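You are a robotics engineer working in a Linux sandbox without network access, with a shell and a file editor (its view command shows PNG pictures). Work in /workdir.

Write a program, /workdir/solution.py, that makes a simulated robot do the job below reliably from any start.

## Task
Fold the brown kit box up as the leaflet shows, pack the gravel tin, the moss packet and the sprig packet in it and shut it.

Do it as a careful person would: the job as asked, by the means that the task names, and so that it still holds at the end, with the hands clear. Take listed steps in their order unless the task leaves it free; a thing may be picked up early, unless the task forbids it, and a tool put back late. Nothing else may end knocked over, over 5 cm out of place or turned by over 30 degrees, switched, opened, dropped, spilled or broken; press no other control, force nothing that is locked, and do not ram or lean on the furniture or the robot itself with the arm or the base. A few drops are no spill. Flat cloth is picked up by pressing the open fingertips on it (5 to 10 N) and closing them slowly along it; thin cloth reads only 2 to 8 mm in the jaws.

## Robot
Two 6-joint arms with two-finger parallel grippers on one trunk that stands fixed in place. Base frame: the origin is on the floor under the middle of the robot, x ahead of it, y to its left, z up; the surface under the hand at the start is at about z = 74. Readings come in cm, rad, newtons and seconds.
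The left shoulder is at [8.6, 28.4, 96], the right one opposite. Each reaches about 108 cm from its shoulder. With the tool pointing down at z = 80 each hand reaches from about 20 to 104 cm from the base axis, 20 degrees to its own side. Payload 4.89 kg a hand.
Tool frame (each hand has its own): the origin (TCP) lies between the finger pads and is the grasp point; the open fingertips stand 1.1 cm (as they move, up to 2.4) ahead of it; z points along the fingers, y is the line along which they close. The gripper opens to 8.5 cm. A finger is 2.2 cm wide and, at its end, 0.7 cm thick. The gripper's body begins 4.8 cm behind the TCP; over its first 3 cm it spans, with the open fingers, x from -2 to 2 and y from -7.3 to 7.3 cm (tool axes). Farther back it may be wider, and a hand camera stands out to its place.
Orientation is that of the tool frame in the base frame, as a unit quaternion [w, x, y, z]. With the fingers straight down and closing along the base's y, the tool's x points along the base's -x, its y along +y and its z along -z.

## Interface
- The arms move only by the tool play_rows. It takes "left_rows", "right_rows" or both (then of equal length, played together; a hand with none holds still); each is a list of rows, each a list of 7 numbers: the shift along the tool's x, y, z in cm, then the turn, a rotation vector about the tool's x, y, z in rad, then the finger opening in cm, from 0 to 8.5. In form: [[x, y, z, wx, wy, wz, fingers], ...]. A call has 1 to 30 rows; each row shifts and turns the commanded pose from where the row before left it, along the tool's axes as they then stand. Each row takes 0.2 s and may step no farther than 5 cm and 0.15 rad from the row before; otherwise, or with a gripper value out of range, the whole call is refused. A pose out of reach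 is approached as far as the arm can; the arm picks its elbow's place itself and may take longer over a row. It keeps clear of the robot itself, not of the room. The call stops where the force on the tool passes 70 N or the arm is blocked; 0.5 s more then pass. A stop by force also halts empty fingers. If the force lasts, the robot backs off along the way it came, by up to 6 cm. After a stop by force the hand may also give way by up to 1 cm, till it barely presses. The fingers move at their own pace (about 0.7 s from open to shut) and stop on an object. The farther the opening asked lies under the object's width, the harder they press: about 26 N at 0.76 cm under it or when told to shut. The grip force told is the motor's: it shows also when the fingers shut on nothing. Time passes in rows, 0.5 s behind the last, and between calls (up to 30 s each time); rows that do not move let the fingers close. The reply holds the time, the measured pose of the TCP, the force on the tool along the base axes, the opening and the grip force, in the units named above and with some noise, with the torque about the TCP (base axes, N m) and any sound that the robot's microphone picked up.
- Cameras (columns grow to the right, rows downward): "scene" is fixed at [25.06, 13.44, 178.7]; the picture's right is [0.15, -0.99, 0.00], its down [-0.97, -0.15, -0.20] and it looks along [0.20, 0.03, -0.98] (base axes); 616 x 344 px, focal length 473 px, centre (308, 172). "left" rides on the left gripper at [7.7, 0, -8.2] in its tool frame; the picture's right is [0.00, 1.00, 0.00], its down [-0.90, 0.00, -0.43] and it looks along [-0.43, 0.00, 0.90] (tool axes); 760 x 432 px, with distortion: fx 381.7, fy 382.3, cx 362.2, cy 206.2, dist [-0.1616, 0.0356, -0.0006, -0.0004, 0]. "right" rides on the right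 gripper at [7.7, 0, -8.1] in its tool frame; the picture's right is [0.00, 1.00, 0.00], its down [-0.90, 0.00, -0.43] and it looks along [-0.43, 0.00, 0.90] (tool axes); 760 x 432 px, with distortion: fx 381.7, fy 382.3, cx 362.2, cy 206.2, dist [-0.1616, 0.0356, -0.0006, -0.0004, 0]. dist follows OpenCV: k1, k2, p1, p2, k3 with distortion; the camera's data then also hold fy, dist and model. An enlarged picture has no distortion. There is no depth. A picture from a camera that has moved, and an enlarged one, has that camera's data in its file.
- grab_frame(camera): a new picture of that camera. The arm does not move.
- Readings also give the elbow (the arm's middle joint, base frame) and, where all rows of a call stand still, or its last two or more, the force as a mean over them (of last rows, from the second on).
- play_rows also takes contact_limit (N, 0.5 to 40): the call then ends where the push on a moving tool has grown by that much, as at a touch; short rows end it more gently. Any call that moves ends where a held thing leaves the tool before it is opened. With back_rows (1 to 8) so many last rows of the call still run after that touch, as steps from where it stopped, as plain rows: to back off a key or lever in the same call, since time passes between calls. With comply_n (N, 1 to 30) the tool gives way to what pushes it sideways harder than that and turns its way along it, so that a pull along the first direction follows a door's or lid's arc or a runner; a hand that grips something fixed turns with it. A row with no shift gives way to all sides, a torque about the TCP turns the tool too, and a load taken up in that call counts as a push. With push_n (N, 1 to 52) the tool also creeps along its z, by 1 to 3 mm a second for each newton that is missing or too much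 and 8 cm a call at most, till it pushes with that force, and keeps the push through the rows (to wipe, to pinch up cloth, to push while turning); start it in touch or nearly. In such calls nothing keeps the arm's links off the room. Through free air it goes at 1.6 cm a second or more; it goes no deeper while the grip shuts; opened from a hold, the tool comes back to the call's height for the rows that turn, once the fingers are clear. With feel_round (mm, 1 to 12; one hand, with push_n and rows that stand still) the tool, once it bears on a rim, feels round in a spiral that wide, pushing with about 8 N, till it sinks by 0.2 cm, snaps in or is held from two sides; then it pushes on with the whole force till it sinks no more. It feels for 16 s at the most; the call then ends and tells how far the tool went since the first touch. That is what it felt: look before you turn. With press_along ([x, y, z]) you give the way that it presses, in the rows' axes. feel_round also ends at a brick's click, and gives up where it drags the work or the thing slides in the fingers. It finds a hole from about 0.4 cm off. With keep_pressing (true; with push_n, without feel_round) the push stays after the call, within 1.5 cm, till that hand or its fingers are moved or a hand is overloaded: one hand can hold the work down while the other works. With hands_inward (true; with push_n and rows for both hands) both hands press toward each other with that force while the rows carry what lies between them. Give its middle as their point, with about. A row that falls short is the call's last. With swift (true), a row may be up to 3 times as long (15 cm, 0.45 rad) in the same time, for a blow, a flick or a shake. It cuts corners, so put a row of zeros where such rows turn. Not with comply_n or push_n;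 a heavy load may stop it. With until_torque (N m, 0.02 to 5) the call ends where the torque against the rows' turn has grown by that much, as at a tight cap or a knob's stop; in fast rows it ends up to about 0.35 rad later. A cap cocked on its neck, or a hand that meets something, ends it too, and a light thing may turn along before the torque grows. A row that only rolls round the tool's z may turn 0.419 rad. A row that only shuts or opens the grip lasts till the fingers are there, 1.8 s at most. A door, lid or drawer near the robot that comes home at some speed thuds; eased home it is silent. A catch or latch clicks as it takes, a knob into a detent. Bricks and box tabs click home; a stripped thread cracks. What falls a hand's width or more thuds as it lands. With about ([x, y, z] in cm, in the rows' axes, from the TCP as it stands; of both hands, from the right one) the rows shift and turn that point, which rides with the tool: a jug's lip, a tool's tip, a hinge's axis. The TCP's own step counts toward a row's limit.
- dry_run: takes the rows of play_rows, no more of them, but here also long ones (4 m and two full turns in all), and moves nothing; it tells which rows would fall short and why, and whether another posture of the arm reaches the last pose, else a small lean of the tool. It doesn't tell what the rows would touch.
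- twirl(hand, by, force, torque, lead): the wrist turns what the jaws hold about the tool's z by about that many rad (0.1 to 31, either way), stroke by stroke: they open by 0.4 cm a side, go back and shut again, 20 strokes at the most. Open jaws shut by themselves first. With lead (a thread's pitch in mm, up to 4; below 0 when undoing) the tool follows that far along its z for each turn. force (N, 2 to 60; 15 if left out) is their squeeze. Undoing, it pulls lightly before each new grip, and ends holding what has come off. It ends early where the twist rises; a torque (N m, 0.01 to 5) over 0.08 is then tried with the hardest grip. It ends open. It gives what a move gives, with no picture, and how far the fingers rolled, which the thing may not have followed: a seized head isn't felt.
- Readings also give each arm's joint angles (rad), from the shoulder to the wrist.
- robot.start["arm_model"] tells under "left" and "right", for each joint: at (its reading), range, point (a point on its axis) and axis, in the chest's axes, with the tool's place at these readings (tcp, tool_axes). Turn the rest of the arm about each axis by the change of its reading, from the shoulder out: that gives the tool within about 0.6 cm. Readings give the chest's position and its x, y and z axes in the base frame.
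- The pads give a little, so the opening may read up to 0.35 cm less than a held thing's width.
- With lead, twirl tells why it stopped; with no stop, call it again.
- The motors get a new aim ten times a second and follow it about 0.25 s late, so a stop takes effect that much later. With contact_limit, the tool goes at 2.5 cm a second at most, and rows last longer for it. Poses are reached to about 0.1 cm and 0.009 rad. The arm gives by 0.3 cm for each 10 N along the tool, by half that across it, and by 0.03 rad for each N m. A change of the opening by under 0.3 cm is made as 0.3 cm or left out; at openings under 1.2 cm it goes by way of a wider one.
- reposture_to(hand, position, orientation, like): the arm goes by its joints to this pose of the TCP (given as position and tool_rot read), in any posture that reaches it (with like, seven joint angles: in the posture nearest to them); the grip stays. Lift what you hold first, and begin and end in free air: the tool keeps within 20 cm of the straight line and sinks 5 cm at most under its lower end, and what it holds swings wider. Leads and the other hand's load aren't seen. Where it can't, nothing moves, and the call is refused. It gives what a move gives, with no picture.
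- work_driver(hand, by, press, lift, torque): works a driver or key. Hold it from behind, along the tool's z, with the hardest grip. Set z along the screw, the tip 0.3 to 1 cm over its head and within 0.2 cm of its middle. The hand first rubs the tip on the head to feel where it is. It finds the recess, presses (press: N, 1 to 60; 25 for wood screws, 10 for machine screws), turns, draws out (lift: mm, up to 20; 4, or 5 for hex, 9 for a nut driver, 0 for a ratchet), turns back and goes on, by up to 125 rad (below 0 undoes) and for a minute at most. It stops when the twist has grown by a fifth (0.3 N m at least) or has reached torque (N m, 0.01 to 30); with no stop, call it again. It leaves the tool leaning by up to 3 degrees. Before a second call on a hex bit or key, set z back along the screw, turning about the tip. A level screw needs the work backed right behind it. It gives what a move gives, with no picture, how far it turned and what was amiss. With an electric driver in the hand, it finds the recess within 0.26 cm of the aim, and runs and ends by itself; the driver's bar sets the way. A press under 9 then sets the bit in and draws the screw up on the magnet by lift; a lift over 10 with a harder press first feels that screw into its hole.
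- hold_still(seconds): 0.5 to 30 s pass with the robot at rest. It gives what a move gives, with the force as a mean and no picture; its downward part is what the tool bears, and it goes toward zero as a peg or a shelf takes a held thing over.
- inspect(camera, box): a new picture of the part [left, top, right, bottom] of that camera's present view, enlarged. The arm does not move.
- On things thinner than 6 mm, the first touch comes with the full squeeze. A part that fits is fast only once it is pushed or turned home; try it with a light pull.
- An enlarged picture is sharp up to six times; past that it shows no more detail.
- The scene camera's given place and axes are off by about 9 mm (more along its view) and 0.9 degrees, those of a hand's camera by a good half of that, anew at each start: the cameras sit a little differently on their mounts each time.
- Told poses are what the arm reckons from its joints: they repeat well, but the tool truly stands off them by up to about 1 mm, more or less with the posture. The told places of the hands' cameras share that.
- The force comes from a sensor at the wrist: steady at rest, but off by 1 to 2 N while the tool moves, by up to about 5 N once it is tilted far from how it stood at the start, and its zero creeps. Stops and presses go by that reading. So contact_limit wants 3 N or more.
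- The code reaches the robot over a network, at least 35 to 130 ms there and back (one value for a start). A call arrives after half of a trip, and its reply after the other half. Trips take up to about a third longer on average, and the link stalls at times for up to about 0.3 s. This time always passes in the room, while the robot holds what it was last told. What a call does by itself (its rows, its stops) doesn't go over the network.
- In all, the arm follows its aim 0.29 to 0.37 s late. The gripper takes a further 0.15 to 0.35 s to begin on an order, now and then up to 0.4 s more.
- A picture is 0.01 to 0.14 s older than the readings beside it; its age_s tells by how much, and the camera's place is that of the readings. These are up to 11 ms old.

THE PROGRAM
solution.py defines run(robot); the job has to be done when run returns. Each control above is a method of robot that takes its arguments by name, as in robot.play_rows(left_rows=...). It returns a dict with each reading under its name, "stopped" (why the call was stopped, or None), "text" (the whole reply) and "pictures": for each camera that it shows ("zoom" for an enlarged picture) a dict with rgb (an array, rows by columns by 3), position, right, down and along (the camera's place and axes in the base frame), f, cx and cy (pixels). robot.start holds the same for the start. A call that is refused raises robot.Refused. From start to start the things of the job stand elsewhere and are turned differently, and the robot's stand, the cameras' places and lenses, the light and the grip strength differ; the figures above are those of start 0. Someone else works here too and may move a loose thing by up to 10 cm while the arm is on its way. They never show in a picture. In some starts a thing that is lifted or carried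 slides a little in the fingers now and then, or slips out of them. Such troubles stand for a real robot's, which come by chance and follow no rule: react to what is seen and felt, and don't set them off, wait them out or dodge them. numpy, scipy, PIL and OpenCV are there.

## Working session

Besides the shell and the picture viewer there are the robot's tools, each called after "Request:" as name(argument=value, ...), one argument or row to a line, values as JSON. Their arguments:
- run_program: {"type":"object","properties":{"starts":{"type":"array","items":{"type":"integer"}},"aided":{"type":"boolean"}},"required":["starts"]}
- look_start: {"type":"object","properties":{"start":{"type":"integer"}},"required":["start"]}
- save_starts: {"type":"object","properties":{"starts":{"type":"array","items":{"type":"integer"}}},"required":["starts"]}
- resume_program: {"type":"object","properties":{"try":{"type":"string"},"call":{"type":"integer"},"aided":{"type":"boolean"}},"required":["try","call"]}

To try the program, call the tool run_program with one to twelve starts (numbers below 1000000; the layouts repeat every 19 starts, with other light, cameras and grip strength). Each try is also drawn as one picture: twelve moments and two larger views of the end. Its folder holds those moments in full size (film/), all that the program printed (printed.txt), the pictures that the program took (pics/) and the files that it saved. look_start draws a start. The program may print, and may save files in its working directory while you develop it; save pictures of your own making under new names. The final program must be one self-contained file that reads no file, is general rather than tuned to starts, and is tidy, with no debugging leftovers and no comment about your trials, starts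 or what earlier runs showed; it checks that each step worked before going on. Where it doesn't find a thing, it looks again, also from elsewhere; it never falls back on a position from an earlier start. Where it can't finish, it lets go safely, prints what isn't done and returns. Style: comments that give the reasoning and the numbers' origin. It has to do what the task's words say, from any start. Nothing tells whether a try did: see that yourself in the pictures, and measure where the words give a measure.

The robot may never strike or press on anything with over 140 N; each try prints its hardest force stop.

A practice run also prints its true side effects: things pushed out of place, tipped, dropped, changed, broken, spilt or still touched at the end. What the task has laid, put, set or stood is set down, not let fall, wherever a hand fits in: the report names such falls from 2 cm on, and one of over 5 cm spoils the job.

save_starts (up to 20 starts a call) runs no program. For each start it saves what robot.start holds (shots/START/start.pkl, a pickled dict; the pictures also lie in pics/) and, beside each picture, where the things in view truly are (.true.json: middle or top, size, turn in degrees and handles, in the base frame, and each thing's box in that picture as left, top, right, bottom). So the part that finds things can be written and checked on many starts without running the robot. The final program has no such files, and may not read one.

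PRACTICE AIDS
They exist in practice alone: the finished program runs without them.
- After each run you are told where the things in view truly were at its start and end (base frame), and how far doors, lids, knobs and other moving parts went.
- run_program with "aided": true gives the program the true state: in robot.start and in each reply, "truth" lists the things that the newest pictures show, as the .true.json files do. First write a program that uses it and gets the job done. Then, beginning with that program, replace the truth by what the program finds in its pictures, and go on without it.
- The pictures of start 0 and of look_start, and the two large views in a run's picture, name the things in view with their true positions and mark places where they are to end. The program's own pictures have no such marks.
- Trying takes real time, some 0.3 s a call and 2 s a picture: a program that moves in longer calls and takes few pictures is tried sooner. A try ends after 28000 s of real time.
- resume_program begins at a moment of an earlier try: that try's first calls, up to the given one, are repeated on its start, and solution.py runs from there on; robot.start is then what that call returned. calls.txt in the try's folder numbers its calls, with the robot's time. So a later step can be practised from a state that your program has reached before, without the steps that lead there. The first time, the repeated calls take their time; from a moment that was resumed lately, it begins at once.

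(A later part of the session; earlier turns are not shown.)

```bash
cd /workdir; cat src/f_job.py
```

```text
# ---------------------------------------------------------------- the job

class Job:
    """The leaflet's steps, each with the looks and checks that go with it."""

    def __init__(self, robot):
        self.arms = Arms(robot)
        self.scene = Scene()

    # ---- looking

    def tip(self, point, rotation, opening, finger=0):
        return self.scene.box.tip(point, rotation, opening, finger)

    def fingertips(self, hand, finger=0):
        return self.scene.box.from_base(self.arms.fingertips(hand, finger))

    def views(self, *hands):
        self.arms.wait()
        return [View(self.arms.picture(hand), hand, self.scene.mounts) for hand in hands]

    def hover(self, poses, hands=HANDS, creases=()):
        """Go to `poses()` and look; if the box is not where it was, follow it and look again."""
        for _ in range(3):
            self.arms.travel(**poses())
            if self.scene.fit_box(self.views(*hands), creases) < 1.5:
                return
        raise Trouble("the box keeps moving")

    def overview(self, creases=()):
        self.hover(lambda: dict(left=self.tip((2, 28, 28), tool(Y), 8.5),
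                                right=self.tip((2, -16, 28), tool(-Y), 8.5)), creases=creases)

    def survey(self):
        """Look over the whole table, first toward its near edge and then toward its back."""
        table, views = Frame(0, 0, 0, self.scene.table_z), []
        for y, lean in ((40, 14), (25, -3)):
            self.arms.travel(left=table.tip((38, y, 44), tool(-X, lean), 8.5),
                             right=table.tip((38, y - 52, 44), tool(-X, lean), 8.5))
            views += self.views(*HANDS)
        self.scene.search_box(views)
        for name in ITEMS:
            self.scene.find_item(views, name)
        self.scene.measure_room(views)

    def calibrate(self):
        """Views far apart at one heading show a camera's roll, other headings its shift, and
        low ones tell shift from tilt."""
        views = []
        for left, right in (((0, 38, 26, tool(-X, 15)), (0, 0, 26, tool(-X, 15))),
                            ((0, 0, 26, tool(-X, 15)), (0, -38, 26, tool(-X, 15))),
                            ((0, 28, 26, tool(Y)), (0, -16, 26, tool(-Y))),
                            ((0, 36, 12, tool(Y)), (0, -15, 12, tool(-Y))),
                            ((0, 24, 14, tool(-Y)), (0, -14, 14, tool(Y)))):
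            self.arms.travel(left=self.tip(left[:3], left[3], 8.5),
                             right=self.tip(right[:3], right[3], 8.5))
            views += self.views(*HANDS)
        self.scene.calibrate(views)

    # ---- placing the blank

    def work_place(self, y):
        """Square to the robot, with room for a finger beside each side wall of the blank."""
        x = min(max(46, self.scene.near_edge + 17), self.scene.far_limit - 18.5)
        return Frame(x, y, 0, self.scene.table_z)

    def way_to(self, goal, share=1.0):
        box = self.scene.box
        start, end = vec(box.x, box.y, box.yaw), vec(goal.x, goal.y, goal.yaw)
        return [Frame(*(start + part * (end - start)), box.table_z)
                for part in np.linspace(0, share, 9)]

    def slide_blank(self, goal):
        """Push the blank over the table under both hands' pads, on the floor and on the lid."""
        arms, scene = self.arms, self.scene
        grips = {"left": ((2, 23), tool(Y, 0, 25)), "right": ((2, -5), tool(-Y, 0, -25))}
        heights = {}
        for hand, (spot, rotation) in grips.items():
            self.touch_card(hand, spot, rotation, 6)
            heights[hand] = arms.fingertips(hand)[2]
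        # A leaning finger, 2.2 cm wide, touches with its lower corner.
        scene.table_z = np.mean(list(heights.values())) - 1.1 * sin(25) - CARD
        # The arm gives 0.3 cm to 10 N, so aiming 0.6 cm too low presses with about 17 N. The
        # pads creep over the card by a fifth of their way or more, and so go that much farther.
        way = self.way_to(goal, 1.2)
        arms.move(step=0.5, touch=40, **{
            hand: [frame.tip((*spot, heights[hand] - frame.table_z - 0.6), rotation, 6)
                   for frame in way] for hand, (spot, rotation) in grips.items()})
        arms.move(**{hand: arms.aim[hand]._replace(position=arms.aim[hand].position + 9 * Z)
                     for hand in HANDS})
        scene.box = Frame(goal.x, goal.y, goal.yaw, scene.table_z)

    def square_up(self):
        """Bring the blank to where both arms reach all round it, clear of the items."""
        scene = self.scene
        x = self.work_place(0).x
        in_line = [y for name in scene.items for item_x, y, _ in scene.item_outline(name)
                   if abs(item_x - x) < 16]
        goal = self.work_place(np.clip(max(in_line, default=0) - FRONT_END + 4, 22, 28))
        for slides in range(7):
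            self.hover(lambda: dict(left=self.tip((2, 28, 18), tool(Y), 6),
                                    right=self.tip((2, -12, 18), tool(-Y), 6)))
            if slides and scene.box.gap(goal) < 2:
                return
            self.slide_blank(goal)
        raise Trouble("the blank does not slide")

    # ---- ways of handling card

    def touch_card(self, hand, spot, rotation, opening):
        self.arms.travel(**{hand: self.tip((*spot, 9), rotation, opening)})
        if (self.arms.go(hand, self.tip((*spot, 1.6), rotation, opening), step=0.5, touch=12)
                or not self.arms.go(hand, self.tip((*spot, -0.6), rotation, opening),
                                    step=0.15, touch=4)):
            raise Trouble("the card is not felt where it is seen")

    def hold_down(self, hand, spot, lean, force, opening):
        """Press the card onto the table with both fingertips, leaning out of the way."""
        self.touch_card(hand, spot, tool(np.sign(lean) * Y, 0, lean), opening)
        self.arms.press(hand, force)

    def crease(self, hand, hinge, outward, length, rotation, angle, opening=8.5):
        """Raise a flat panel with the inner face of one finger and fold it over to `angle`.

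        No finger gets under card that lies flat, so the pad is pressed against the panel's cut
        edge and takes it up by friction. Once the panel stays up a little, the finger goes
        under it. After six seconds at `angle` the crease keeps 0.6 of it.
        """
        arms = self.arms
        finger = int(np.sign(rotation[:, 1] @ outward))

        def at(reach, height, lean=5):
            return self.tip(vec(*hinge, height) + reach * outward,
                            turn(np.cross(Z, outward), lean) @ rotation, opening, finger)

        arms.go(hand, [at(length + 0.7, 9), at(length + 0.7, 0.6)])
        arms.go(hand, at(length + 0.7, -0.3), step=0.1, touch=3)
        ground = max(self.fingertips(hand, finger)[2], -0.08)
        unloaded = arms.force(hand)
        # The tip scrapes along the table, or it would ride over the edge. 11 N on the edge
        # lifts the panel and stays under the 15 N at which the held card starts to slide.
        radius = length - 0.5
        arms.go(hand, [at(length + 0.6, ground - 0.15), at(radius, ground - 0.15)], step=0.2)
        for _ in range(3):
            missing = 11 - (arms.force(hand) - unloaded) @ self.scene.box.rotation @ outward
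            if abs(missing) < 1.5:
                break
            radius -= np.clip(missing / 24, -0.4, 0.4)  # arm and pad give 1 cm to 24 N
            arms.go(hand, at(radius, ground - 0.15), step=0.15)
        arms.go(hand, [at(radius * cos(a), ground + radius * sin(a))
                       for a in np.linspace(3, 70, 24)], step=0.5)
        arms.go(hand, [at(length * cos(70) + 0.8, length * sin(70) + 0.3),
                       at(length + 0.5, length * sin(70)), at(length + 0.5, 0.9)], step=1.5)
        radius, face = length - 1.1, CARD / 2
        up = [at(length * cos(a) + face * sin(a), max(0.9, length * sin(a) - 1.1))
              for a in np.arange(30, 91, 7.5)]
        over = [at(radius * cos(a) + face * sin(a), face + radius * sin(a) - face * cos(a),
                   np.interp(a, (90, 160), (5, 10))) for a in np.linspace(90, angle, 9)]
        arms.go(hand, up + over[1:], step=1)
        arms.wait(6)
        arms.go(hand, over[-2::-1] + [at(1.5, length - 1), at(1.5, 9)], step=1.5)

    def fold_ear(self, hand, sx, sy, lean):
        """Sweep an ear in round the end of its side wall with the shut fingers.

        At 3 cm over the table the knuckles pass above the wall. Pushed to 148 degrees the ear
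        comes back to about 85.
        """
        hinge, rotation = vec(sx * HALF_X, sy * EAR_HINGE, 3), tool(sy * Y, lean)
        corners = vec(*[(1.1 * u, half * v, -back) for u in (1, -1) for v in (1, -1)
                        for half, back in ((0.7, 0), (1.25, 0.6), (1.25, 2.3 / cos(lean)))])

        def at(angle, gap=0.0, lift=0.0):
            along = vec(-sx * sin(angle), sy * cos(angle), 0)
            outer = vec(sx * cos(angle), sy * sin(angle), 0)
            return self.tip(hinge + touching(corners @ rotation.T, along, outer, 4.2)
                            + gap * outer + lift * Z, rotation, 0)

        self.arms.go(hand, [at(0, 1.5, 7), at(0, 1.5)])
        self.arms.go(hand, [at(a) for a in np.linspace(0, 148, 19)], step=1)
        self.arms.wait(6)
        self.arms.go(hand, [at(a) for a in np.linspace(148, 70, 6)] + [at(70, 0.3, 7)], step=2)

    def pinch(self, hand, point, rotation, thickness):
        """Take a standing wall between the pads."""
        arms = self.arms
        arms.travel(**{hand: self.tip(point - 9 * rotation[:, 2], rotation, 3)})
        if arms.go(hand, self.tip(point, rotation, 3), step=0.5, touch=8):
            raise Trouble("a finger has landed on the wall it was to take")
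        arms.go(hand, [self.tip(point, rotation, 0)] * 4)
        self.check_pinch(hand, thickness)

    def check_pinch(self, hand, thickness):
        if not thickness - 0.2 < self.arms.width(hand) < thickness + 0.4:
            raise Trouble("the wall is not between the fingers")

    def unpinch(self, hand, distance=9):
        self.arms.grip(hand, 3)
        self.arms.sync(hand)
        self.arms.shift(hand, -distance * self.arms.aim[hand].rotation[:, 2])

    def rocked(self, point, rotation, pivot, angle):
        """The pose of a hand that pinches the box at `point` and tips it about an edge along x."""
        tipped = turn(X, angle)
        return self.tip(pivot + tipped @ (point - pivot), tipped @ rotation, 0)

    # ---- the leaflet's steps

    def look_from_front(self, creases=()):
        self.arms.travel(right=self.tip((0, -18, 16), tool(-Y), 8.5))
        if self.scene.fit_box(self.views("right"), creases) > 2.5:
            raise Trouble("the box has slid from under the holding hand")

    def raise_sides(self):
        """Step 2. The ears stop a side wall at 137 degrees, so it comes back to about 77."""
        folds = self.scene.folds
        self.hover(lambda: dict(left=self.tip((0, 6, 14), tool(Y, 0, 30), 3.5),
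                                right=self.tip((0, -22, 18), tool(-Y), 8.5)), hands=["right"])
        self.hold_down("left", (0, 4), 30, 40, 3.5)
        for side, sx in SIDES.items():
            name = f"{side} side"
            for _ in range(3):
                if folds.get(name, 0) > 68:
                    break
                self.crease("right", (sx * HALF_X, -4), sx * X, WALL, tool(-Y), 137)
                folds[name] = 77
                self.look_from_front([name])
            if folds[name] < 68:
                raise Trouble(f"the {name} does not stay up")

    def fold_front_ears(self):
        """Step 3, in front."""
        for side, sx in SIDES.items():
            self.fold_ear("right", sx, -1, 0)
            self.scene.folds[f"{side} front ear"] = 85
            self.look_from_front([f"{side} front ear"])
        self.arms.ease_off("left", 12 * Z)

    def fold_back_ears(self):
        """Step 3, at the back. At the near ear the left wrist leans away from its own arm."""
        self.hover(lambda: dict(left=self.tip((0, 30, 18), tool(Y), 8.5),
                                right=self.tip((0, -4, 14), tool(-Y, 0, -30), 6)), hands=["left"])
        self.hold_down("right", (0, -2), -30, 30, 6)
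        for side, sx in SIDES.items():
            self.fold_ear("left", sx, 1, 0 if sx > 0 else 20)
            self.scene.folds[f"{side} back ear"] = 83
            self.arms.travel(left=self.tip((0, 30, 18), tool(Y), 8.5))
            self.scene.fit_box(self.views("left"), [f"{side} back ear"])
        self.arms.ease_off("right", 12 * Z)

    def roll_front_wall(self):
        """Steps 4 to 6: the front wall up, over the ears, and its tabs into the floor's slots."""
        arms, folds = self.arms, self.scene.folds
        holder, grip_point = tool(Y, 0, 30), vec(HALF_X, 2, 2.3)
        self.hover(lambda: dict(left=self.tip((9.9, 4, 12), holder, 4),
                                right=self.tip((0, -22, 18), tool(-Y), 8.5)), hands=["right"])
        arms.travel(right=self.tip((-1, -25, 12), tool(-X, 0, -30), 0))
        # The far side is held upright all the while, or the front wall would slip between the
        # two splayed sides.
        arms.go("left", self.tip((9.9, 2, 8), holder, 4))
        if arms.go("left", self.tip((9.9, 2, 2.3), holder, 4), step=0.5, touch=8):
            raise Trouble("a finger has landed on the far side")
        arms.go("left", [self.tip(grip_point, holder, 2.5)] + [self.tip(grip_point, holder, 0)] * 4)
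        self.check_pinch("left", CARD)

        # Tipping the tray back by 9 degrees lifts the front end 4.8 cm: room for a finger.
        def tipped(angles):
            return [self.rocked(grip_point, holder, vec(0, HALF_Y, 0), -a) for a in angles]

        slanted = tool(-X, 0, -30)
        arms.go("left", tipped((3, 6, 9)), step=0.5)
        arms.go("right", [self.tip((-1, -24, 6), slanted, 0), self.tip((-1, -21.5, 1.6), slanted, 0),
                          self.tip((-1, -20.3, 0.8), slanted, 0)], step=1.5)
        arms.go("left", tipped((6, 3, 0)), step=0.3)
        arms.press("left", 15)

        def raising(angle):
            along, outer = vec(0, -cos(angle), sin(angle)), vec(0, -sin(angle), -cos(angle))
            return self.tip(vec(-1, -HALF_Y, CARD / 2) + 9.7 * along + CARD / 2 * outer
                            - 0.8 * slanted[:, 1], slanted, 0)

        def rolling(angle):
            rotation = tool(-X, 0, np.interp(angle, (0, 90), (-30, 0)))
            along, outer = vec(0, sin(angle), cos(angle)), vec(0, -cos(angle), sin(angle))
            hinge = vec(-1, -HALF_Y + 0.67 * sin(angle / 2), 5.46 + 0.67 * cos(angle / 2))
            corners = vec(*[(0, half * v, -back) for v in (1, -1)
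                            for half, back in ((0.7, 0), (1.25, 0.6))])
            return self.tip(hinge + touching(corners @ rotation.T, along, outer, 3.5), rotation, 0)

        upright = tool(-X)
        arms.go("right", [raising(a) for a in range(15, 91, 5)]
                + [rolling(a) for a in range(5, 81, 5)], step=1)
        # The wall would spring out if let go, so the inner finger keeps it down while the hand
        # opens, and then rolls it down while the outer finger stands behind the front wall.
        arms.go("right", self.tip((-1, -5.6, 6), upright, 0), step=0.4)
        for opening in (1.4, 2.8, 4.3):
            arms.go("right", self.tip((-1, -6, 6), upright, opening, 1), step=0.3)
        arms.go("right", self.tip((-1, -6.05, 1.9), upright, 4.3, 1), step=0.4)
        clicks = arms.clicks
        for opening, height in ((3, 1.5), (2, 1.6)):
            arms.go("right", self.tip((-1, -10, height), upright, opening, -1), step=0.3)
        # The tabs drag on the floor unless the hand rises a little as it shuts.
        for height in (1.9, 2.2, 2.5, 2.8):
            arms.go("right", [self.tip((-1, -9.15, height), upright, 0)] * 3, step=0.15)
            if arms.width("right") < 1.25:
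                break
        else:
            raise Trouble("the inner wall does not come up to the front wall")
        arms.grip("right", 4)
        arms.go("right", [self.tip((-1, -9.15, 8), upright, 4)]
                + [self.tip((-1, -8.9, 8), upright, 0)] * 4 + [self.tip((-1, -8.9, 6.2), upright, 0)])
        arms.go("right", self.tip((-1, -8.9, 4.5), upright, 0), step=0.1, touch=25)
        arms.wait(2)
        arms.go("right", self.tip((-1, -8.9, 10), upright, 0))
        self.unpinch("left")
        if arms.clicks < clicks + 2:
            raise Trouble("the tabs have not clicked into their slots")
        folds.update(dict.fromkeys(["far side", "near side", "far front ear", "near front ear",
                                    "front wall", "wall top", "inner wall"], 90))

    def raise_back_wall(self):
        """Step 7. Pushing on the lid would bend the lid's own crease instead, so the lid stays
        on the table and the tray is rocked up over the back wall's crease and down again."""
        arms, point, rotation = self.arms, vec(HALF_X, 7.2, 1.9), tool(Y, 0, -45)
        self.overview()
        arms.travel(right=self.tip((0, -42, 22), tool(-Y), 8.5))
        self.pinch("left", point, rotation, CARD)
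        path = [self.rocked(point - 0.1 * Z, rotation, vec(0, HALF_Y, CARD / 2 - 0.1), -a)
                for a in range(0, 91, 5)]
        arms.go("left", path, step=0.5)
        arms.wait(5)
        arms.go("left", path[::-1], step=0.5)
        self.unpinch("left")
        self.scene.folds.update({"back wall": 30, "lid": -38})
        self.overview(["back wall", "lid"])


def touching(corners, along, outer, reach):
    """Where fingertips must be, from a hinge, to touch a panel `reach` cm along its outer face.

    `corners` are the fingers' corners as seen from the tips. The contact passes smoothly from
    one corner to the next as the panel turns.
    """
    depth = -corners @ outer
    weights = np.exp(4 * (depth - depth.max()))
    contact = weights @ corners / weights.sum()
    return (reach - contact @ along) * along + (CARD / 2 + depth.max()) * outer
```

```bash
cd /workdir; cat src/d_eyes.py src/e_scene.py; cat dev/z_debug.py; cat dev/extra.py; cat dev/lg.sh; cat dev/replay.py; cat dev/mont.py
```

```text
# ---------------------------------------------------------------- eyes

class View:
    """One picture of a hand's camera, freed of distortion and sorted into colours.

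    Colours are told apart by log(R/G) and log(B/G), which shade leaves alone, and are taken
    relative to the teal table top, which cancels the camera's colour cast.
    """

    SIZE = (960, 560)  # holds the whole picture once its barrel distortion is undone
    CARD_EDGE = 0.28  # half the way from the table's colour to the card's

    def __init__(self, picture, hand, mounts):
        self.hand, self.mounts = hand, mounts
        self.told_position = vec(*picture["position"])
        self.told_axes = np.column_stack([picture[key] for key in ("right", "down", "along")])
        self.focal, self.centre = picture["f"], np.array(self.SIZE) / 2
        lens = vec([picture["f"], 0, picture["cx"]],
                   [0, picture.get("fy", picture["f"]), picture["cy"]], [0, 0, 1])
        pinhole = vec([self.focal, 0, self.centre[0]], [0, self.focal, self.centre[1]], [0, 0, 1])
        maps = cv2.initUndistortRectifyMap(lens, vec(*picture.get("dist", [0] * 5)), None,
                                           pinhole, self.SIZE, cv2.CV_32FC1)
        smooth = cv2.GaussianBlur(np.asarray(picture["rgb"], np.float32), (0, 0), 0.9)
        red, green, blue = np.moveaxis(cv2.remap(smooth, *maps, cv2.INTER_LINEAR) + 4, 2, 0)
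        u, v = np.log(red / green), np.log(blue / green)
        lit = green > 28
        table = lit & (u < -0.17) & (np.abs(v + 0.06) < 0.2)
        table_u, table_v, table_green = ([np.median(part[table]) for part in (u, v, green)]
                                         if table.sum() > 2000 else (-0.35, -0.06, 150))
        u, v = u - table_u, v - table_v
        self.off_table = np.hypot(u, v).astype(np.float32)
        # Typical (u, v): card (0.53, -0.25), moss (0.1, -0.8) and (0.2, -0.4) in glare,
        # sprigs (0.56, 0.27), the tin's white lid (0.38, -0.05).
        self.colour = {
            "table": lit & (self.off_table < 0.2),
            "card": lit & (u > 0.36) & (u < 0.8) & (v < -0.15) & (v > -0.55),
            "moss packet": lit & (u < 0.3) & (v < -0.25),
            "sprig packet": lit & (u > 0.36) & (v > 0.14) & (green > 0.35 * table_green),
            "gravel tin": (np.abs(u - 0.37) < 0.13) & (np.abs(v + 0.02) < 0.12)
                          & (green > 0.7 * table_green),
        }

    def camera(self):
        """Where the camera truly is: its told pose, put right by the error of its mount."""
        mount = self.mounts[self.hand]
        return (self.told_position + self.told_axes @ mount[:3],
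                self.told_axes @ turn(mount[3:], 1))

    def project(self, points):
        """Pixels of points in the base frame; NaN for those beside or behind the camera."""
        position, axes = self.camera()
        local = (points - position) @ axes
        depth = np.where(local[..., 2:] > 1, local[..., 2:], np.nan)
        return self.centre + self.focal * local[..., :2] / depth

    def on_level(self, pixels, height):
        position, axes = self.camera()
        rays = np.insert((pixels - self.centre) / self.focal, 2, 1, axis=-1) @ axes.T
        return position + rays * (height - position[2]) / rays[..., 2:]

    @staticmethod
    def sample(image, pixels):
        pixels = np.nan_to_num(pixels, nan=-9).astype(np.float32)
        return cv2.remap(image.astype(np.float32), pixels, None, cv2.INTER_LINEAR)

    def hulls(self, solids):
        """All corners' pixels, and for each solid the indices of those round its outline."""
        pixels = self.project(np.concatenate(solids))
        hulls, first = [], 0
        for solid in solids:
            own = pixels[first:first + len(solid)].astype(np.float32)
            if not np.isnan(own).any():
                hulls.append(first + cv2.convexHull(own, returnPoints=False).ravel())
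            first += len(solid)
        return pixels, hulls

    def cover(self, solids):
        pixels, hulls = self.hulls(solids)
        mask = np.zeros(self.SIZE[::-1], np.uint8)
        for hull in hulls:
            cv2.fillConvexPoly(mask, np.int32(16 * pixels[hull]), 1, shift=4)
        return mask

    def count(self, cover, colour):
        return cv2.countNonZero(cover & self.colour[colour].view(np.uint8))

    def card_edges(self, solids, reach):
        """Pair the model's outline with the card's edge against the table, `reach` px around.

        Gives the two corners of each piece of outline and the edge's pixel. An edge against
        anything else, such as a finger or the floor, is left out.
        """
        pixels, hulls = self.hulls(solids)
        pieces = [(a, b, part) for hull in hulls for a, b in zip(hull, np.roll(hull, -1))
                  for length in [min(np.linalg.norm(pixels[b] - pixels[a]), 2000)]
                  for part in np.arange(3, length - 2, 6) / length]
        if not pieces:
            return np.zeros(0, int), np.zeros(0, int), np.zeros((0, 2))
        a, b, part = map(np.array, zip(*pieces))
        along = pixels[b] - pixels[a]
        points = pixels[a] + part[:, None] * along
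        outward = along[:, ::-1] * (1, -1) / np.linalg.norm(along, axis=1, keepdims=True)

        def across(image, offsets):
            return self.sample(image, points[:, None] + offsets[:, None] * outward[:, None])

        offsets = np.arange(-reach, reach + 1.0)
        level = across(self.off_table, offsets) - self.CARD_EDGE
        crossing = ((level[:, :-1] > 0) & (level[:, 1:] <= 0)
                    & (across(self.colour["card"], offsets[:-1] - 2.5) > 0.5)
                    & (across(self.colour["table"], offsets[1:] + 2.5) > 0.5))
        nearest = np.where(crossing, np.abs(offsets[:-1] + 0.5), np.inf).argmin(axis=1)
        in_the_open = across(self.cover(solids), vec(2, 5)).max(axis=1) < 0.5
        found = np.flatnonzero(crossing.any(axis=1) & in_the_open)
        inner, outer = level[found, nearest[found]], level[found, nearest[found] + 1]
        offset = offsets[nearest[found]] + inner / (inner - outer)
        return a[found], b[found], points[found] + offset[:, None] * outward[found]

    def misses(self, solids, edges):
        """How many pixels each edge lies outside its piece of the outline."""
        a, b, seen = edges
        pixels = self.project(np.concatenate(solids))
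        along, to_edge = pixels[b] - pixels[a], seen - pixels[a]
        return np.nan_to_num((to_edge[:, 0] * along[:, 1] - to_edge[:, 1] * along[:, 0])
                             / np.linalg.norm(along, axis=1))

    def patches(self, colour, height, least, most):
        """The middles of the patches of a colour that cover `least` to `most` cm2."""
        mask = cv2.morphologyEx(self.colour[colour].view(np.uint8), cv2.MORPH_CLOSE,
                                np.ones((5, 5)))
        for contour in cv2.findContours(mask, cv2.RETR_LIST, cv2.CHAIN_APPROX_SIMPLE)[0]:
            outline = self.on_level(contour[:, 0].astype(float), height)[:, :2]
            moments = cv2.moments(outline.astype(np.float32))
            if least < moments["m00"] < most:
                yield moments["m10"] / moments["m00"], moments["m01"] / moments["m00"]


def climb(score, guess, strides, halvings=4):
    """Step each value up and down while `score` grows, then halve the strides."""
    best, top = vec(*guess), score(guess)
    for halving in range(halvings):
        steps = [sign * step / 2**halving for step in np.diag(strides) if step.any()
                 for sign in (1, -1)]
        for _ in range(12):
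            before = top
            for step in steps:
                value = score(best + step)
                if value > top:
                    best, top = best + step, value
            if top == before:
                break
    return best, top


def overlap(views, solids, colour):
    """Pixels of the right colour inside the model's outline, less those of its background."""
    total = 0
    for view in views:
        cover = view.cover(solids)
        total += view.count(cover, colour) - view.count(cover, "table")
        if colour != "card":
            total -= view.count(cover, "card")
    return total


def fit_edges(views, solids_of, guess, spread, reaches=(12, 6, 3, 3)):
    """Least squares of the outline's misses, with `spread` as the guess's uncertainty.

    Gives the values, their standard errors and each view's misses.
    """
    values = guess
    for reach in reaches:
        solids = solids_of(values)
        edges = [view.card_edges(solids, reach) for view in views]

        def misses(values):
            solids = solids_of(values)
            return [view.misses(solids, found) for view, found in zip(views, edges)]

        fit = least_squares(lambda values: np.concatenate([*misses(values),
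                                                           (values - guess) / spread]),
                            values, x_scale=spread, loss="cauchy", f_scale=reach / 3, max_nfev=12)
        values = fit.x
    errors = np.sqrt(np.diag(np.linalg.pinv(fit.jac.T @ fit.jac + np.diag(0.1 / spread**2))))
    return values, errors, misses(values)


class Scene:
    """What is known of the table: the box's pose and creases, the items, the room there is."""

    def __init__(self):
        self.mounts = {hand: np.zeros(6) for hand in HANDS}  # shift in cm, turn in degrees
        self.table_z = 74.0  # as the robot's data sheet has it, until a finger has felt it
        self.box = None
        self.folds = {}
        self.items = {}
        self.near_edge = self.far_limit = None

    def solids(self, values, creases=()):
        """The box at the pose values[:3], with the rest as the angles of `creases`."""
        frame = Frame(*values[:3], self.table_z)
        return [frame.to_base(solid)
                for solid in box_solids({**self.folds, **dict(zip(creases, values[3:]))})]

    def search_box(self, views):
        """Try the box at every heading on each large patch of card."""
        def score(values):
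            return overlap(views, self.solids(values), "card")

        middle = np.concatenate(box_solids(self.folds))[:, 1].mean()
        starts = [(x + middle * sin(yaw), y - middle * cos(yaw), yaw) for view in views
                  for x, y in view.patches("card", self.table_z, 150, 3000)
                  for yaw in range(-180, 180, 30)]
        if self.box is not None:
            starts.append((self.box.x, self.box.y, self.box.yaw))
        if not starts:
            raise Trouble("no brown card in sight")
        starts.sort(key=score, reverse=True)
        best, _ = max((climb(score, start, (4, 4, 8)) for start in starts[:6]),
                      key=lambda found: found[1])
        self.box = Frame(*best, self.table_z)

    def fit_box(self, views, creases=()):
        """Measure the box's pose, and the angles of `creases`; gives how far it has moved."""
        def solids_of(values):
            return self.solids(values, creases)

        expected = vec(self.box.x, self.box.y, self.box.yaw,
                       *(self.folds.get(name, 0) for name in creases))

        def score(values):
            # A panel hidden within the outline stays at the angle that is expected of it.
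            return (overlap(views, solids_of(values), "card")
                    - 2 * np.abs(values - expected)[3:].sum())

        guess = expected
        for index in range(3, len(guess)):
            guess = max([guess] + [np.where(np.arange(len(guess)) == index, angle, guess)
                                   for angle in range(0, 121, 15)], key=score)
        guess, _ = climb(score, guess, (2, 2, 4) + (12,) * len(creases), halvings=3)
        values, errors, misses = fit_edges(views, solids_of, guess,
                                           vec(3, 3, 5, *[4] * len(creases)))
        covers = [view.cover(solids_of(values)) for view in views]
        card, table = (sum(view.count(cover, colour) for view, cover in zip(views, covers))
                       for colour in ("card", "table"))
        close = np.abs(np.concatenate(misses)) < 2
        if close.sum() < 25 or errors[:2].max() > 0.15 or errors[2] > 0.5 or table > 0.06 * card:
            raise Trouble("the box is not seen where and as it should be")
        before, self.box = self.box, Frame(*values[:3], self.table_z)
        self.folds.update(zip(creases, values[3:]))
        return self.box.gap(before)

    def calibrate(self, views):
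        """Fit both cameras' mounts, which are told only to about 0.5 cm and 0.5 degrees.

        Only the true mounts let all the views agree on one pose of the blank.
        """
        def solids_of(values):
            self.mounts.update(zip(HANDS, values[3:].reshape(2, 6)))
            return self.solids(values)

        guess = vec(self.box.x, self.box.y, self.box.yaw, *np.zeros(12))
        values, _, misses = fit_edges(views, solids_of, guess, vec(3, 3, 5, *[0.5] * 12),
                                      reaches=(30, 20, 12, 6, 3, 3))
        if any(np.count_nonzero(np.abs(part) < 2) < 15 for part in misses):
            solids_of(guess)
            raise Trouble("the views of the blank disagree")
        self.box = Frame(*values[:3], self.table_z)

    def item_solids(self, name, values, margin=1.0):
        frame = Frame(*values, self.table_z)
        return [frame.to_base(item_solid(name) * (margin, margin, 1))]

    def find_item(self, views, name):
        """Find an item by its colour and outline; tells whether it is in sight."""
        def score(values):
            return overlap(views, self.item_solids(name, values), name)

        def clearness(values):
            """The share of its colour inside, less that in a ring round it, in the best view."""
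            shares = [0]
            for view in views:
                inside = view.cover(self.item_solids(name, values))
                ring = view.cover(self.item_solids(name, values, 1.5)) - inside
                if inside.sum() > 400 and ring.any():
                    shares.append(view.count(inside, name) / inside.sum()
                                  - view.count(ring & 1, name) / (ring & 1).sum())
            return max(shares)

        is_round = ITEMS[name].length == ITEMS[name].width
        starts = [(x, y, yaw) for view in views
                  for x, y in view.patches(name, self.table_z + ITEM_HEIGHT, 8, 80)
                  for yaw in ((0,) if is_round else (0, 45, 90, 135))]
        starts.sort(key=clearness, reverse=True)
        found = [climb(score, start, (1, 1, 0 if is_round else 16), halvings=5)[0]
                 for start in starts[:3]]
        best = max(found, key=clearness, default=None)
        if best is None or clearness(best) < 0.5:
            return False
        self.items[name] = Frame(best[0], best[1], (best[2] + 90) % 180 - 90, self.table_z)
        return True

    def item_outline(self, name):
        return self.items[name].to_base(item_solid(name))

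    def measure_room(self, views):
        """The table's near edge, and the least x at which something stands behind the blank."""
        xs, ys = np.arange(5, 75, 0.5), np.arange(-20, 62.0)
        grid = np.stack(np.broadcast_arrays(xs, ys[:, None], self.table_z), axis=-1)
        known = (self.solids((self.box.x, self.box.y, self.box.yaw))
                 + [self.item_outline(name) for name in self.items])
        table = free = False
        for view in views:
            pixels = view.project(grid)
            # The margin takes in the error of the cameras' mounts, about 1 cm on the table.
            things = cv2.dilate(view.cover(known), np.ones((17, 17)))
            table = table | (view.sample(view.colour["table"], pixels) > 0.5)
            free = free | table | (view.sample(things, pixels) > 0.5)
        self.near_edge = np.percentile(xs[table.argmax(axis=1)], 25)
        blocked = cv2.erode(np.uint8(~free), np.ones((3, 3))).astype(bool) & (xs > self.box.x)
        blocked[:, -1] = True
        self.far_limit = xs[blocked.argmax(axis=1)].min() - 0.5



# ================= development only
import pickle, time as _time
np.set_printoptions(precision=2, suppress=True, linewidth=220)
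_PIV={'back wall':(0,9.65),'front wall':(0,-9.65),'left side':(-9.15,0),'right side':(9.15,0)}
_SH={'left side':'NS','right side':'FS','left front ear':'NFE','right front ear':'FFE','left back ear':'NBE','right back ear':'FBE','front wall':'FW','wall top':'WT','inner wall':'IW','back wall':'BW','lid':'LID','left lid wing':'NW','right lid wing':'FWG','lid flap':'FL'}
_TN={'near side':'left side','far side':'right side','near front ear':'left front ear','far front ear':'right front ear','near back ear':'left back ear','far back ear':'right back ear','near wing':'left lid wing','far wing':'right lid wing','flap':'lid flap'}
class Spy:
    def __init__(s,robot):
        s.r=robot; s.start=robot.start; s.Refused=robot.Refused; s.n=0; s.T={}; s.log=open('log.txt','w'); s.job=None; s.last={}; s.see(robot.start); s.ang={}; s.t=0
    def see(s,r):
        t=r.get('truth')
        if t is None: return
        if isinstance(t,dict): t=t['things']
        s.T={x['name'].replace('brown kit box ',''):x for x in t}; s.last.update(s.T)
    def true_box(s):
        T=s.T
        if 'brown kit box' not in T: return None
        A=[(0,0)];B=[T['brown kit box']['centre'][:2]]
        for n in _PIV:
            if n in T: A.append(_PIV[n]);B.append(T[n]['pivot'][:2])
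        A=np.array(A,float);B=np.array(B,float); a=A-A.mean(0); b=B-B.mean(0)
        ang=np.arctan2((a[:,0]*b[:,1]-a[:,1]*b[:,0]).sum(),(a*b).sum()) if len(A)>2 else np.radians(T['brown kit box']['yaw'])
        R=np.array([[np.cos(ang),-np.sin(ang)],[np.sin(ang),np.cos(ang)]])
        return np.r_[B.mean(0)-R@A.mean(0),np.degrees(ang)]
    def changes(s,full=False):
        o=''
        for k,v in _SH.items():
            if k in s.last:
                a=s.last[k]['now']
                if (full and abs(a)>1) or abs(a-s.ang.get(k,0))>=1: o+=f' {v}={a:.0f}'; s.ang[k]=a
        return o
    def __getattr__(s,name):
        f=getattr(s.r,name)
        def call(**kw):
            r=f(**kw); s.n+=1; s.see(r); s.t=r.get('time_s',s.t)
            if name!='grab_frame' and s.job:
                o=f'{s.n:4d} {s.t:5.0f} {name[:4]}'
                box=s.job.scene.box or Frame(0,0,0,74); old=s.job.arms.reply; s.job.arms.reply=r
                for h in HANDS:
                    if h+'_rows' in kw: o+=f" {h[0]}{box.from_base(s.job.arms.fingertips(h))} w{r[h+'_grip_width']:.2f} F{np.round(np.array(r[h+'_wrist_force'])@box.rotation).astype(int)}"
                s.job.arms.reply=old
                o+=s.changes(); tb=s.true_box()
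                if tb is not None:
                    d=tb-(box.x,box.y,box.yaw)
                    if np.abs(d*(1,1,.3)).max()>0.25: o+=f' off{d}'
                    if s.T['brown kit box']['tilt']: o+=f" tilt{s.T['brown kit box']['tilt']}"
                if r.get('stopped'): o+=' STOP '+(r['stopped'][:70] if 'as was asked' not in r['stopped'] else 'touch')
                o+=''.join(' '+l for l in r['text'].splitlines() if l.startswith('heard'))
                print(o,file=s.log,flush=True)
            return r
        return call
def instrument(job,spy):
    spy.job=job; S=job.scene; k=[0]
    def say(*a):
        print(*a,file=spy.log,flush=True)
    pic=job.arms.picture; recent={}
    def picture(hand):
        p=pic(hand); recent[hand]=p; return p
    job.arms.picture=picture
    vw=job.views
    def views(*hands):
        vs=vw(*hands)
        for v in vs: v.raw=recent[v.hand]
        return vs
    job.views=views
    def wrap(name):
        f=getattr(S,name)
        def g(views,*a,**kw):
            k[0]+=1; st=state(job); err=None
            try: return f(views,*a,**kw)
            except Trouble as e: err=e; raise
            finally:
                if SAVE or err: pickle.dump(dict(fn=name,args=a,state=st,pics=[(v.hand,v.raw) for v in views],truth=dict(spy.last),tb=spy.true_box()),open(f'f{k[0]:03d}_{name}.pkl','wb'))
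                o=f'   #{k[0]} {name}'; tb=spy.true_box(); b=S.box
                if name=='find_item':
                    it=S.items.get(a[0]); t=spy.last.get(a[0]); o+=f' {a[0]} '+(f'{vec(it.x,it.y,it.yaw)}' if it else 'none')
                    if it and t: o+=f" err {vec(it.x-t['centre'][0],it.y-t['centre'][1],(it.yaw-t['yaw']+90)%180-90)}"
                elif name=='measure_room': o+=f' edge {S.near_edge} far {S.far_limit} leaflet {spy.last.get("leaflet",{}).get("centre")} {spy.last.get("leaflet",{}).get("yaw")}'
                elif b:
                    o+=f' {vec(b.x,b.y,b.yaw)} z{S.table_z:.2f}'+(f' err {vec(b.x,b.y,b.yaw)-tb}' if tb is not None else '')
                    for c in (a[0] if a else ()): o+=f" {c}={S.folds.get(c,0):.0f}/{spy.last.get(_TN.get(c,c),{}).get('now')}"
                    if name=='calibrate': o+=f' {S.mounts}'
                say(o,err or '')
        setattr(S,name,g)
    for n in('search_box','fit_box','calibrate','find_item','measure_room'): wrap(n)
    def step(name):
        f=getattr(job,name)
        def g(*a,**kw):
            say(f'== {name} call {spy.n}'+spy.changes(True))
            print(name,spy.n,repr(state(job)),file=open('states.txt','a'))
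            try: return f(*a,**kw)
            except Trouble as e: say('!! trouble in',name,':',e); raise
        setattr(job,name,g)
    for n in STEP_NAMES: step(n)
def state(job):
    S=job.scene; fr=lambda b:b and [float(b.x),float(b.y),float(b.yaw),float(b.table_z)]
    return dict(mounts={h:[float(x) for x in m] for h,m in S.mounts.items()},table_z=float(S.table_z),box=fr(S.box),folds={k:float(v) for k,v in S.folds.items()},items={k:fr(v) for k,v in S.items.items()},near_edge=S.near_edge and float(S.near_edge),far_limit=S.far_limit and float(S.far_limit),openings={h:float(job.arms.aim[h].opening) for h in HANDS})
def restore(S,st):
    S.mounts.update({h:vec(*m) for h,m in st['mounts'].items()}); S.table_z=st['table_z']; S.box=st['box'] and Frame(*st['box']); S.folds=dict(st['folds']); S.items={k:Frame(*v) for k,v in st['items'].items()}; S.near_edge=st['near_edge']; S.far_limit=st['far_limit']
def run(robot):
    t0=_time.time(); spy=Spy(robot); job=Job(spy); instrument(job,spy)
    names=STEP_NAMES[STEP_NAMES.index(FIRST):STEP_NAMES.index(LAST)+1]
    if STATE:
        restore(job.scene,STATE)
        for h in HANDS: job.arms.aim[h]=job.arms.aim[h]._replace(opening=STATE['openings'][h])
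    try:
        if hasattr(job,'work'): job.work([getattr(job,n) for n in names])
        else:
            for n in names: getattr(job,n)()
    except Trouble as e: print('TROUBLE',e)
    print('end',spy.n,'calls',f'{spy.t:.0f} s sim, {_time.time()-t0:.0f} s real',spy.changes(True))
def run(robot):
    spy=Spy(robot); job=Job(spy); spy.job=job; A=job.arms; S=job.scene
    def truth():
        spy.grab_frame(camera='scene'); A.wait(); return spy.true_box()
    k=0
    for name,w,depth,step,spots in (('open .4',8.5,.4,.5,(24,-6)),('open 1.0',8.5,1.0,.5,(24,-6)),('w5 1.0',5,1.0,.5,(24,-6)),('w2 1.0',2,1.0,.5,(24,-6)),('open .2',8.5,.2,.5,(24,-6)),('open 1.0 wide',8.5,1.,.5,(28,-13))):
        t=truth(); B=S.box=Frame(*t,74); k+=1; d=10*(1 if k%2 else -1); R=tool(-X)
        P=dict(left=(3,spots[0]),right=(3,spots[1]))
        A.travel(**{h:B.tip((*p,8),R,w) for h,p in P.items()}); A.travel(**{h:B.tip((*p,1),R,w) for h,p in P.items()})
        A.move(step=.2,**{h:B.tip((*p,.3-depth),R,w) for h,p in P.items()})
        c=B.to_base((0,8,0))
        def fr(a):
            o=c-turn(Z,t[2]+a)@vec(0,8,0); return Frame(o[0],o[1],t[2]+a,74)
        A.move(step=step,**{h:[fr(a).tip((*p,.3-depth),R,w) for a in np.linspace(0,d,4)] for h,p in P.items()}); F=[A.force(h)@B.rotation for h in HANDS]
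        A.move(**{h:fr(d).tip((*p,8),R,w) for h,p in P.items()}); t2=truth()
        print(name,'F',*F,'turned',((t2-t)[2]/d).round(2))
#!/bin/bash
# lg.sh RUN START [pattern]: vision and step lines
for s in ${2//,/ }; do echo "--- $s"; grep -E "${3:-^(==|!!|   #)|STOP [^t]|heard}" /workdir/runs/$(printf %03d $1)_start$s/log.txt | cut -c1-${W:-200}; done
import glob,pickle,sys,time
for f in sorted(glob.glob('/workdir/src/*.py')): exec(open(f).read())
np.set_printoptions(precision=2, suppress=True, linewidth=220)
exec('def state'+open('/workdir/dev/z_debug.py').read().split('def state')[1].split('def run')[0])
def load(path):
    d=pickle.load(open(path,'rb')); S=Scene(); restore(S,d['state'])
    return d,S,[View(p,h,S.mounts) for h,p in d['pics']]
def find(run,start,k): return glob.glob(f'/workdir/runs/{run:03d}_start{start}/f{k:03d}_*.pkl')[0]
def straight(d,i):
    p=d['pics'][i][1]; K=vec([p['f'],0,p['cx']],[0,p['fy'],p['cy']],[0,0,1]); N=vec([p['f'],0,480],[0,p['f'],280],[0,0,1])
    return cv2.remap(np.ascontiguousarray(p['rgb'][:,:,::-1]),*cv2.initUndistortRectifyMap(K,vec(*p['dist']),None,N,(960,560),cv2.CV_32FC1),cv2.INTER_LINEAR)
def classes(v):
    im=np.zeros((560,960,3),np.uint8)
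    for k,c in (('table',(120,110,0)),('card',(60,120,190)),('moss packet',(0,255,0)),('sprig packet',(255,0,255)),('gravel tin',(255,255,255))): im[v.colour[k]]=c
    return im
def draw(im,v,solids,col=(0,0,255)):
    px,hs=v.hulls(solids)
    for h in hs: cv2.polylines(im,[np.int32(px[h]*16)],True,col,1,cv2.LINE_AA,4)
    return im
def sheet(ims,cols=2,sc=1):
    ims=[cv2.resize(i,None,fx=sc,fy=sc,interpolation=cv2.INTER_AREA) for i in ims]
    while len(ims)%cols: ims.append(ims[0]*0)
    cv2.imwrite('/workdir/pics/m.png',np.vstack([np.hstack(ims[i:i+cols]) for i in range(0,len(ims),cols)]))
import sys,glob,os
from PIL import Image,ImageDraw
# usage: mont.py rundir|- cols scale names...
d=sys.argv[1]
if d=='-': d=sorted(glob.glob('/workdir/runs/*/'),key=os.path.getmtime)[-1]
elif not os.path.isdir(d): d=glob.glob(f'/workdir/runs/{int(d):03d}_*')[0]
cols=int(sys.argv[2]); sc=float(sys.argv[3]); fs=[]
for n in sys.argv[4:]: fs+=sorted(glob.glob(os.path.join(d,n+'.png')))
ims=[Image.open(f).convert('RGB') for f in fs]
w=int(max(i.size[0] for i in ims)*sc); h=int(max(i.size[1] for i in ims)*sc)
W=Image.new('RGB',(w*cols,h*((len(ims)+cols-1)//cols)))
for k,(i,f) in enumerate(zip(ims,fs)):
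    s=min(w/i.size[0],h/i.size[1])
    i=i.resize((int(i.size[0]*s),int(i.size[1]*s)),Image.LANCZOS); ImageDraw.Draw(i).text((4,4),os.path.basename(f)[:-4],fill=(255,255,0)); W.paste(i,((k%cols)*w,(k//cols)*h))
W.save('/workdir/pics/m.png'); print(d,W.size)
```

```bash
cd /workdir; cat dev/t2_050.py; sed -n 1,400p dev/steps.py | grep -n "^def " 
```

```text
def run(robot):
    HIDE.update('LFE RFE WT LS RS FW IW LBE RBE'.split())
    b=Bot(robot); B=fresh(b); V=frame([0,0,-1],x=[-1,0,0]); b.grip['left']=b.grip['right']=0
    H=(0,9.65,5.45)
    b.go(left=[pl(B,H,r,98,45) for r in (14,12,10)],step=1.5); log(b,B,'left','slid')
    unpinch(b,'right',5)
    b.go(right=[W(B,(0,-11,8),ry(40),0),W(B,(0,-8.5,7),ry(40),0)]); b.go(right=W(B,(0,-8.5,5),ry(40),0),step=0.15,contact_limit=3); b.press('right',10); log(b,B,'right','held')
    b.go(left=[pl(B,H,10,x,45) for x in range(100,141,5)],step=1.5); b.wait(3); log(b,B,'left','140')
    up(b,'right',0.6); b.sync('right'); b.go(right=W(B,(0,-22,14),ry(40),0))
    b.go(left=[pl(B,H,r,x,45) for x,r in ((145,9.3),(150,8.6),(155,8))],step=1.5); b.wait(3); log(b,B,'left','155')
    b.go(right=[W(B,(0,-16,22),V,7),straddle(B,40,3,hy=9.65)])
    b.go(right=[straddle(B,e,3,hy=9.65) for e in (35,30,24)],step=1.5); log(b,B,'right','e24',1)
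    b.go(left=[W(B,(0,7,14),ry(-45),0),W(B,(0,16,12),ry(-30),8.5),W(B,(0,14,1.0),ry(-30),8.5),W(B,(0,11.15,1.0),ry(-30),8.5)]); log(b,B,'left','stop')
    for o in (1.5,0.5,-0.5): b.go(right=straddle(B,24,o,10.35),step=0.5); log(b,B,'right',f'o{o}',-1)
    for e in (20,16,13,10): b.go(right=straddle(B,e,-0.5,10.35),step=0.5); log(b,B,'right',f'e{e}',-1)
    b.go(right=straddle(B,10,2.5),step=0.5); log(b,B,'right',f'out',-1)
    b.go(right=straddle(B,13,2.5),step=0.5); b.wait(3); log(b,B,'right',f'test',-1)
    for e in (6,3,0,-1): b.go(right=straddle(B,e,2.5),step=0.5); log(b,B,'right',f'e{e}',1)
    up(b,'right',10); log(b,B,'right','up'); b.go(left=[W(B,(0,15,3),ry(-30),8.5),W(B,(0,30,20),ry(-30),8.5)]); b.go(right=W(B,(0,-25,20),V,8.5))
    for i in range(3): b.wait(30); log(b,B,'right','wait')
    b.pic('scene','s0')
3:def tipz(w): return 1.09+0.92*(np.sqrt(5.705**2-(w/2-0.5)**2)-4.3)
4:def W(B,p,R,w,side=0,dx=0):
8:def tip(b,B,h,side=0,dx=0):
11:def log(b,B,h,t,side=0):
13:def hold(b,B,h,x,y,lean,f=40,w=8.5,high=8):
19:def up(b,h,d):
23:def lift(b,B,h,hinge,out,L,R0,top=70,pre=12,lean=5,dbg=False,curl=0):
50:def overfold(b,B,h,w,side,L,end,top=70):
59:def ear(b,B,h,sx,sy,end,r=4.3,z=1.4):
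70:def pusher(B,x,c,n,lean=0,rho=0.5):
75:def liftside(b,B,h,sx,X,hy,r,top,pre):
96:def ytool(lean):
98:def ypush(B,x,c,n,lean=0):
105:def ear2(b,B,h,sx,sy,end,lean,r=4.2,z=3.0):
119:def liftside2(b,B,h,sx,X,hy,r,top,pre,cam):
141:def liftside3(b,B,h,sx,X,hy,r,top,pre,cam,lean=(5,15),n=16):
156:def liftside4(b,B,h,sx,X,hy,r,top,pre,cam,lean=(5,8),n=16,dbg=True):
171:def rotx(a): return Rot.from_euler('x',rad(a)).as_matrix()
172:def ytl(lean,cam=-1):
174:def pinch(b,B,h,p,R):
178:def unpinch(b,h,d=9):
182:def fresh(b):
184:def ry(lean): # closing line along x, leaning toward -y for lean>0, camera on the low side
186:def fold(b,B,h,hinge,out,L,R0,end,gap=8.5,pre=11,top=70):
209:def pl(B,H,r,a,lean):
214:def straddle(B,eps,out,hy=10.65,w=7.0,rel=22):
```

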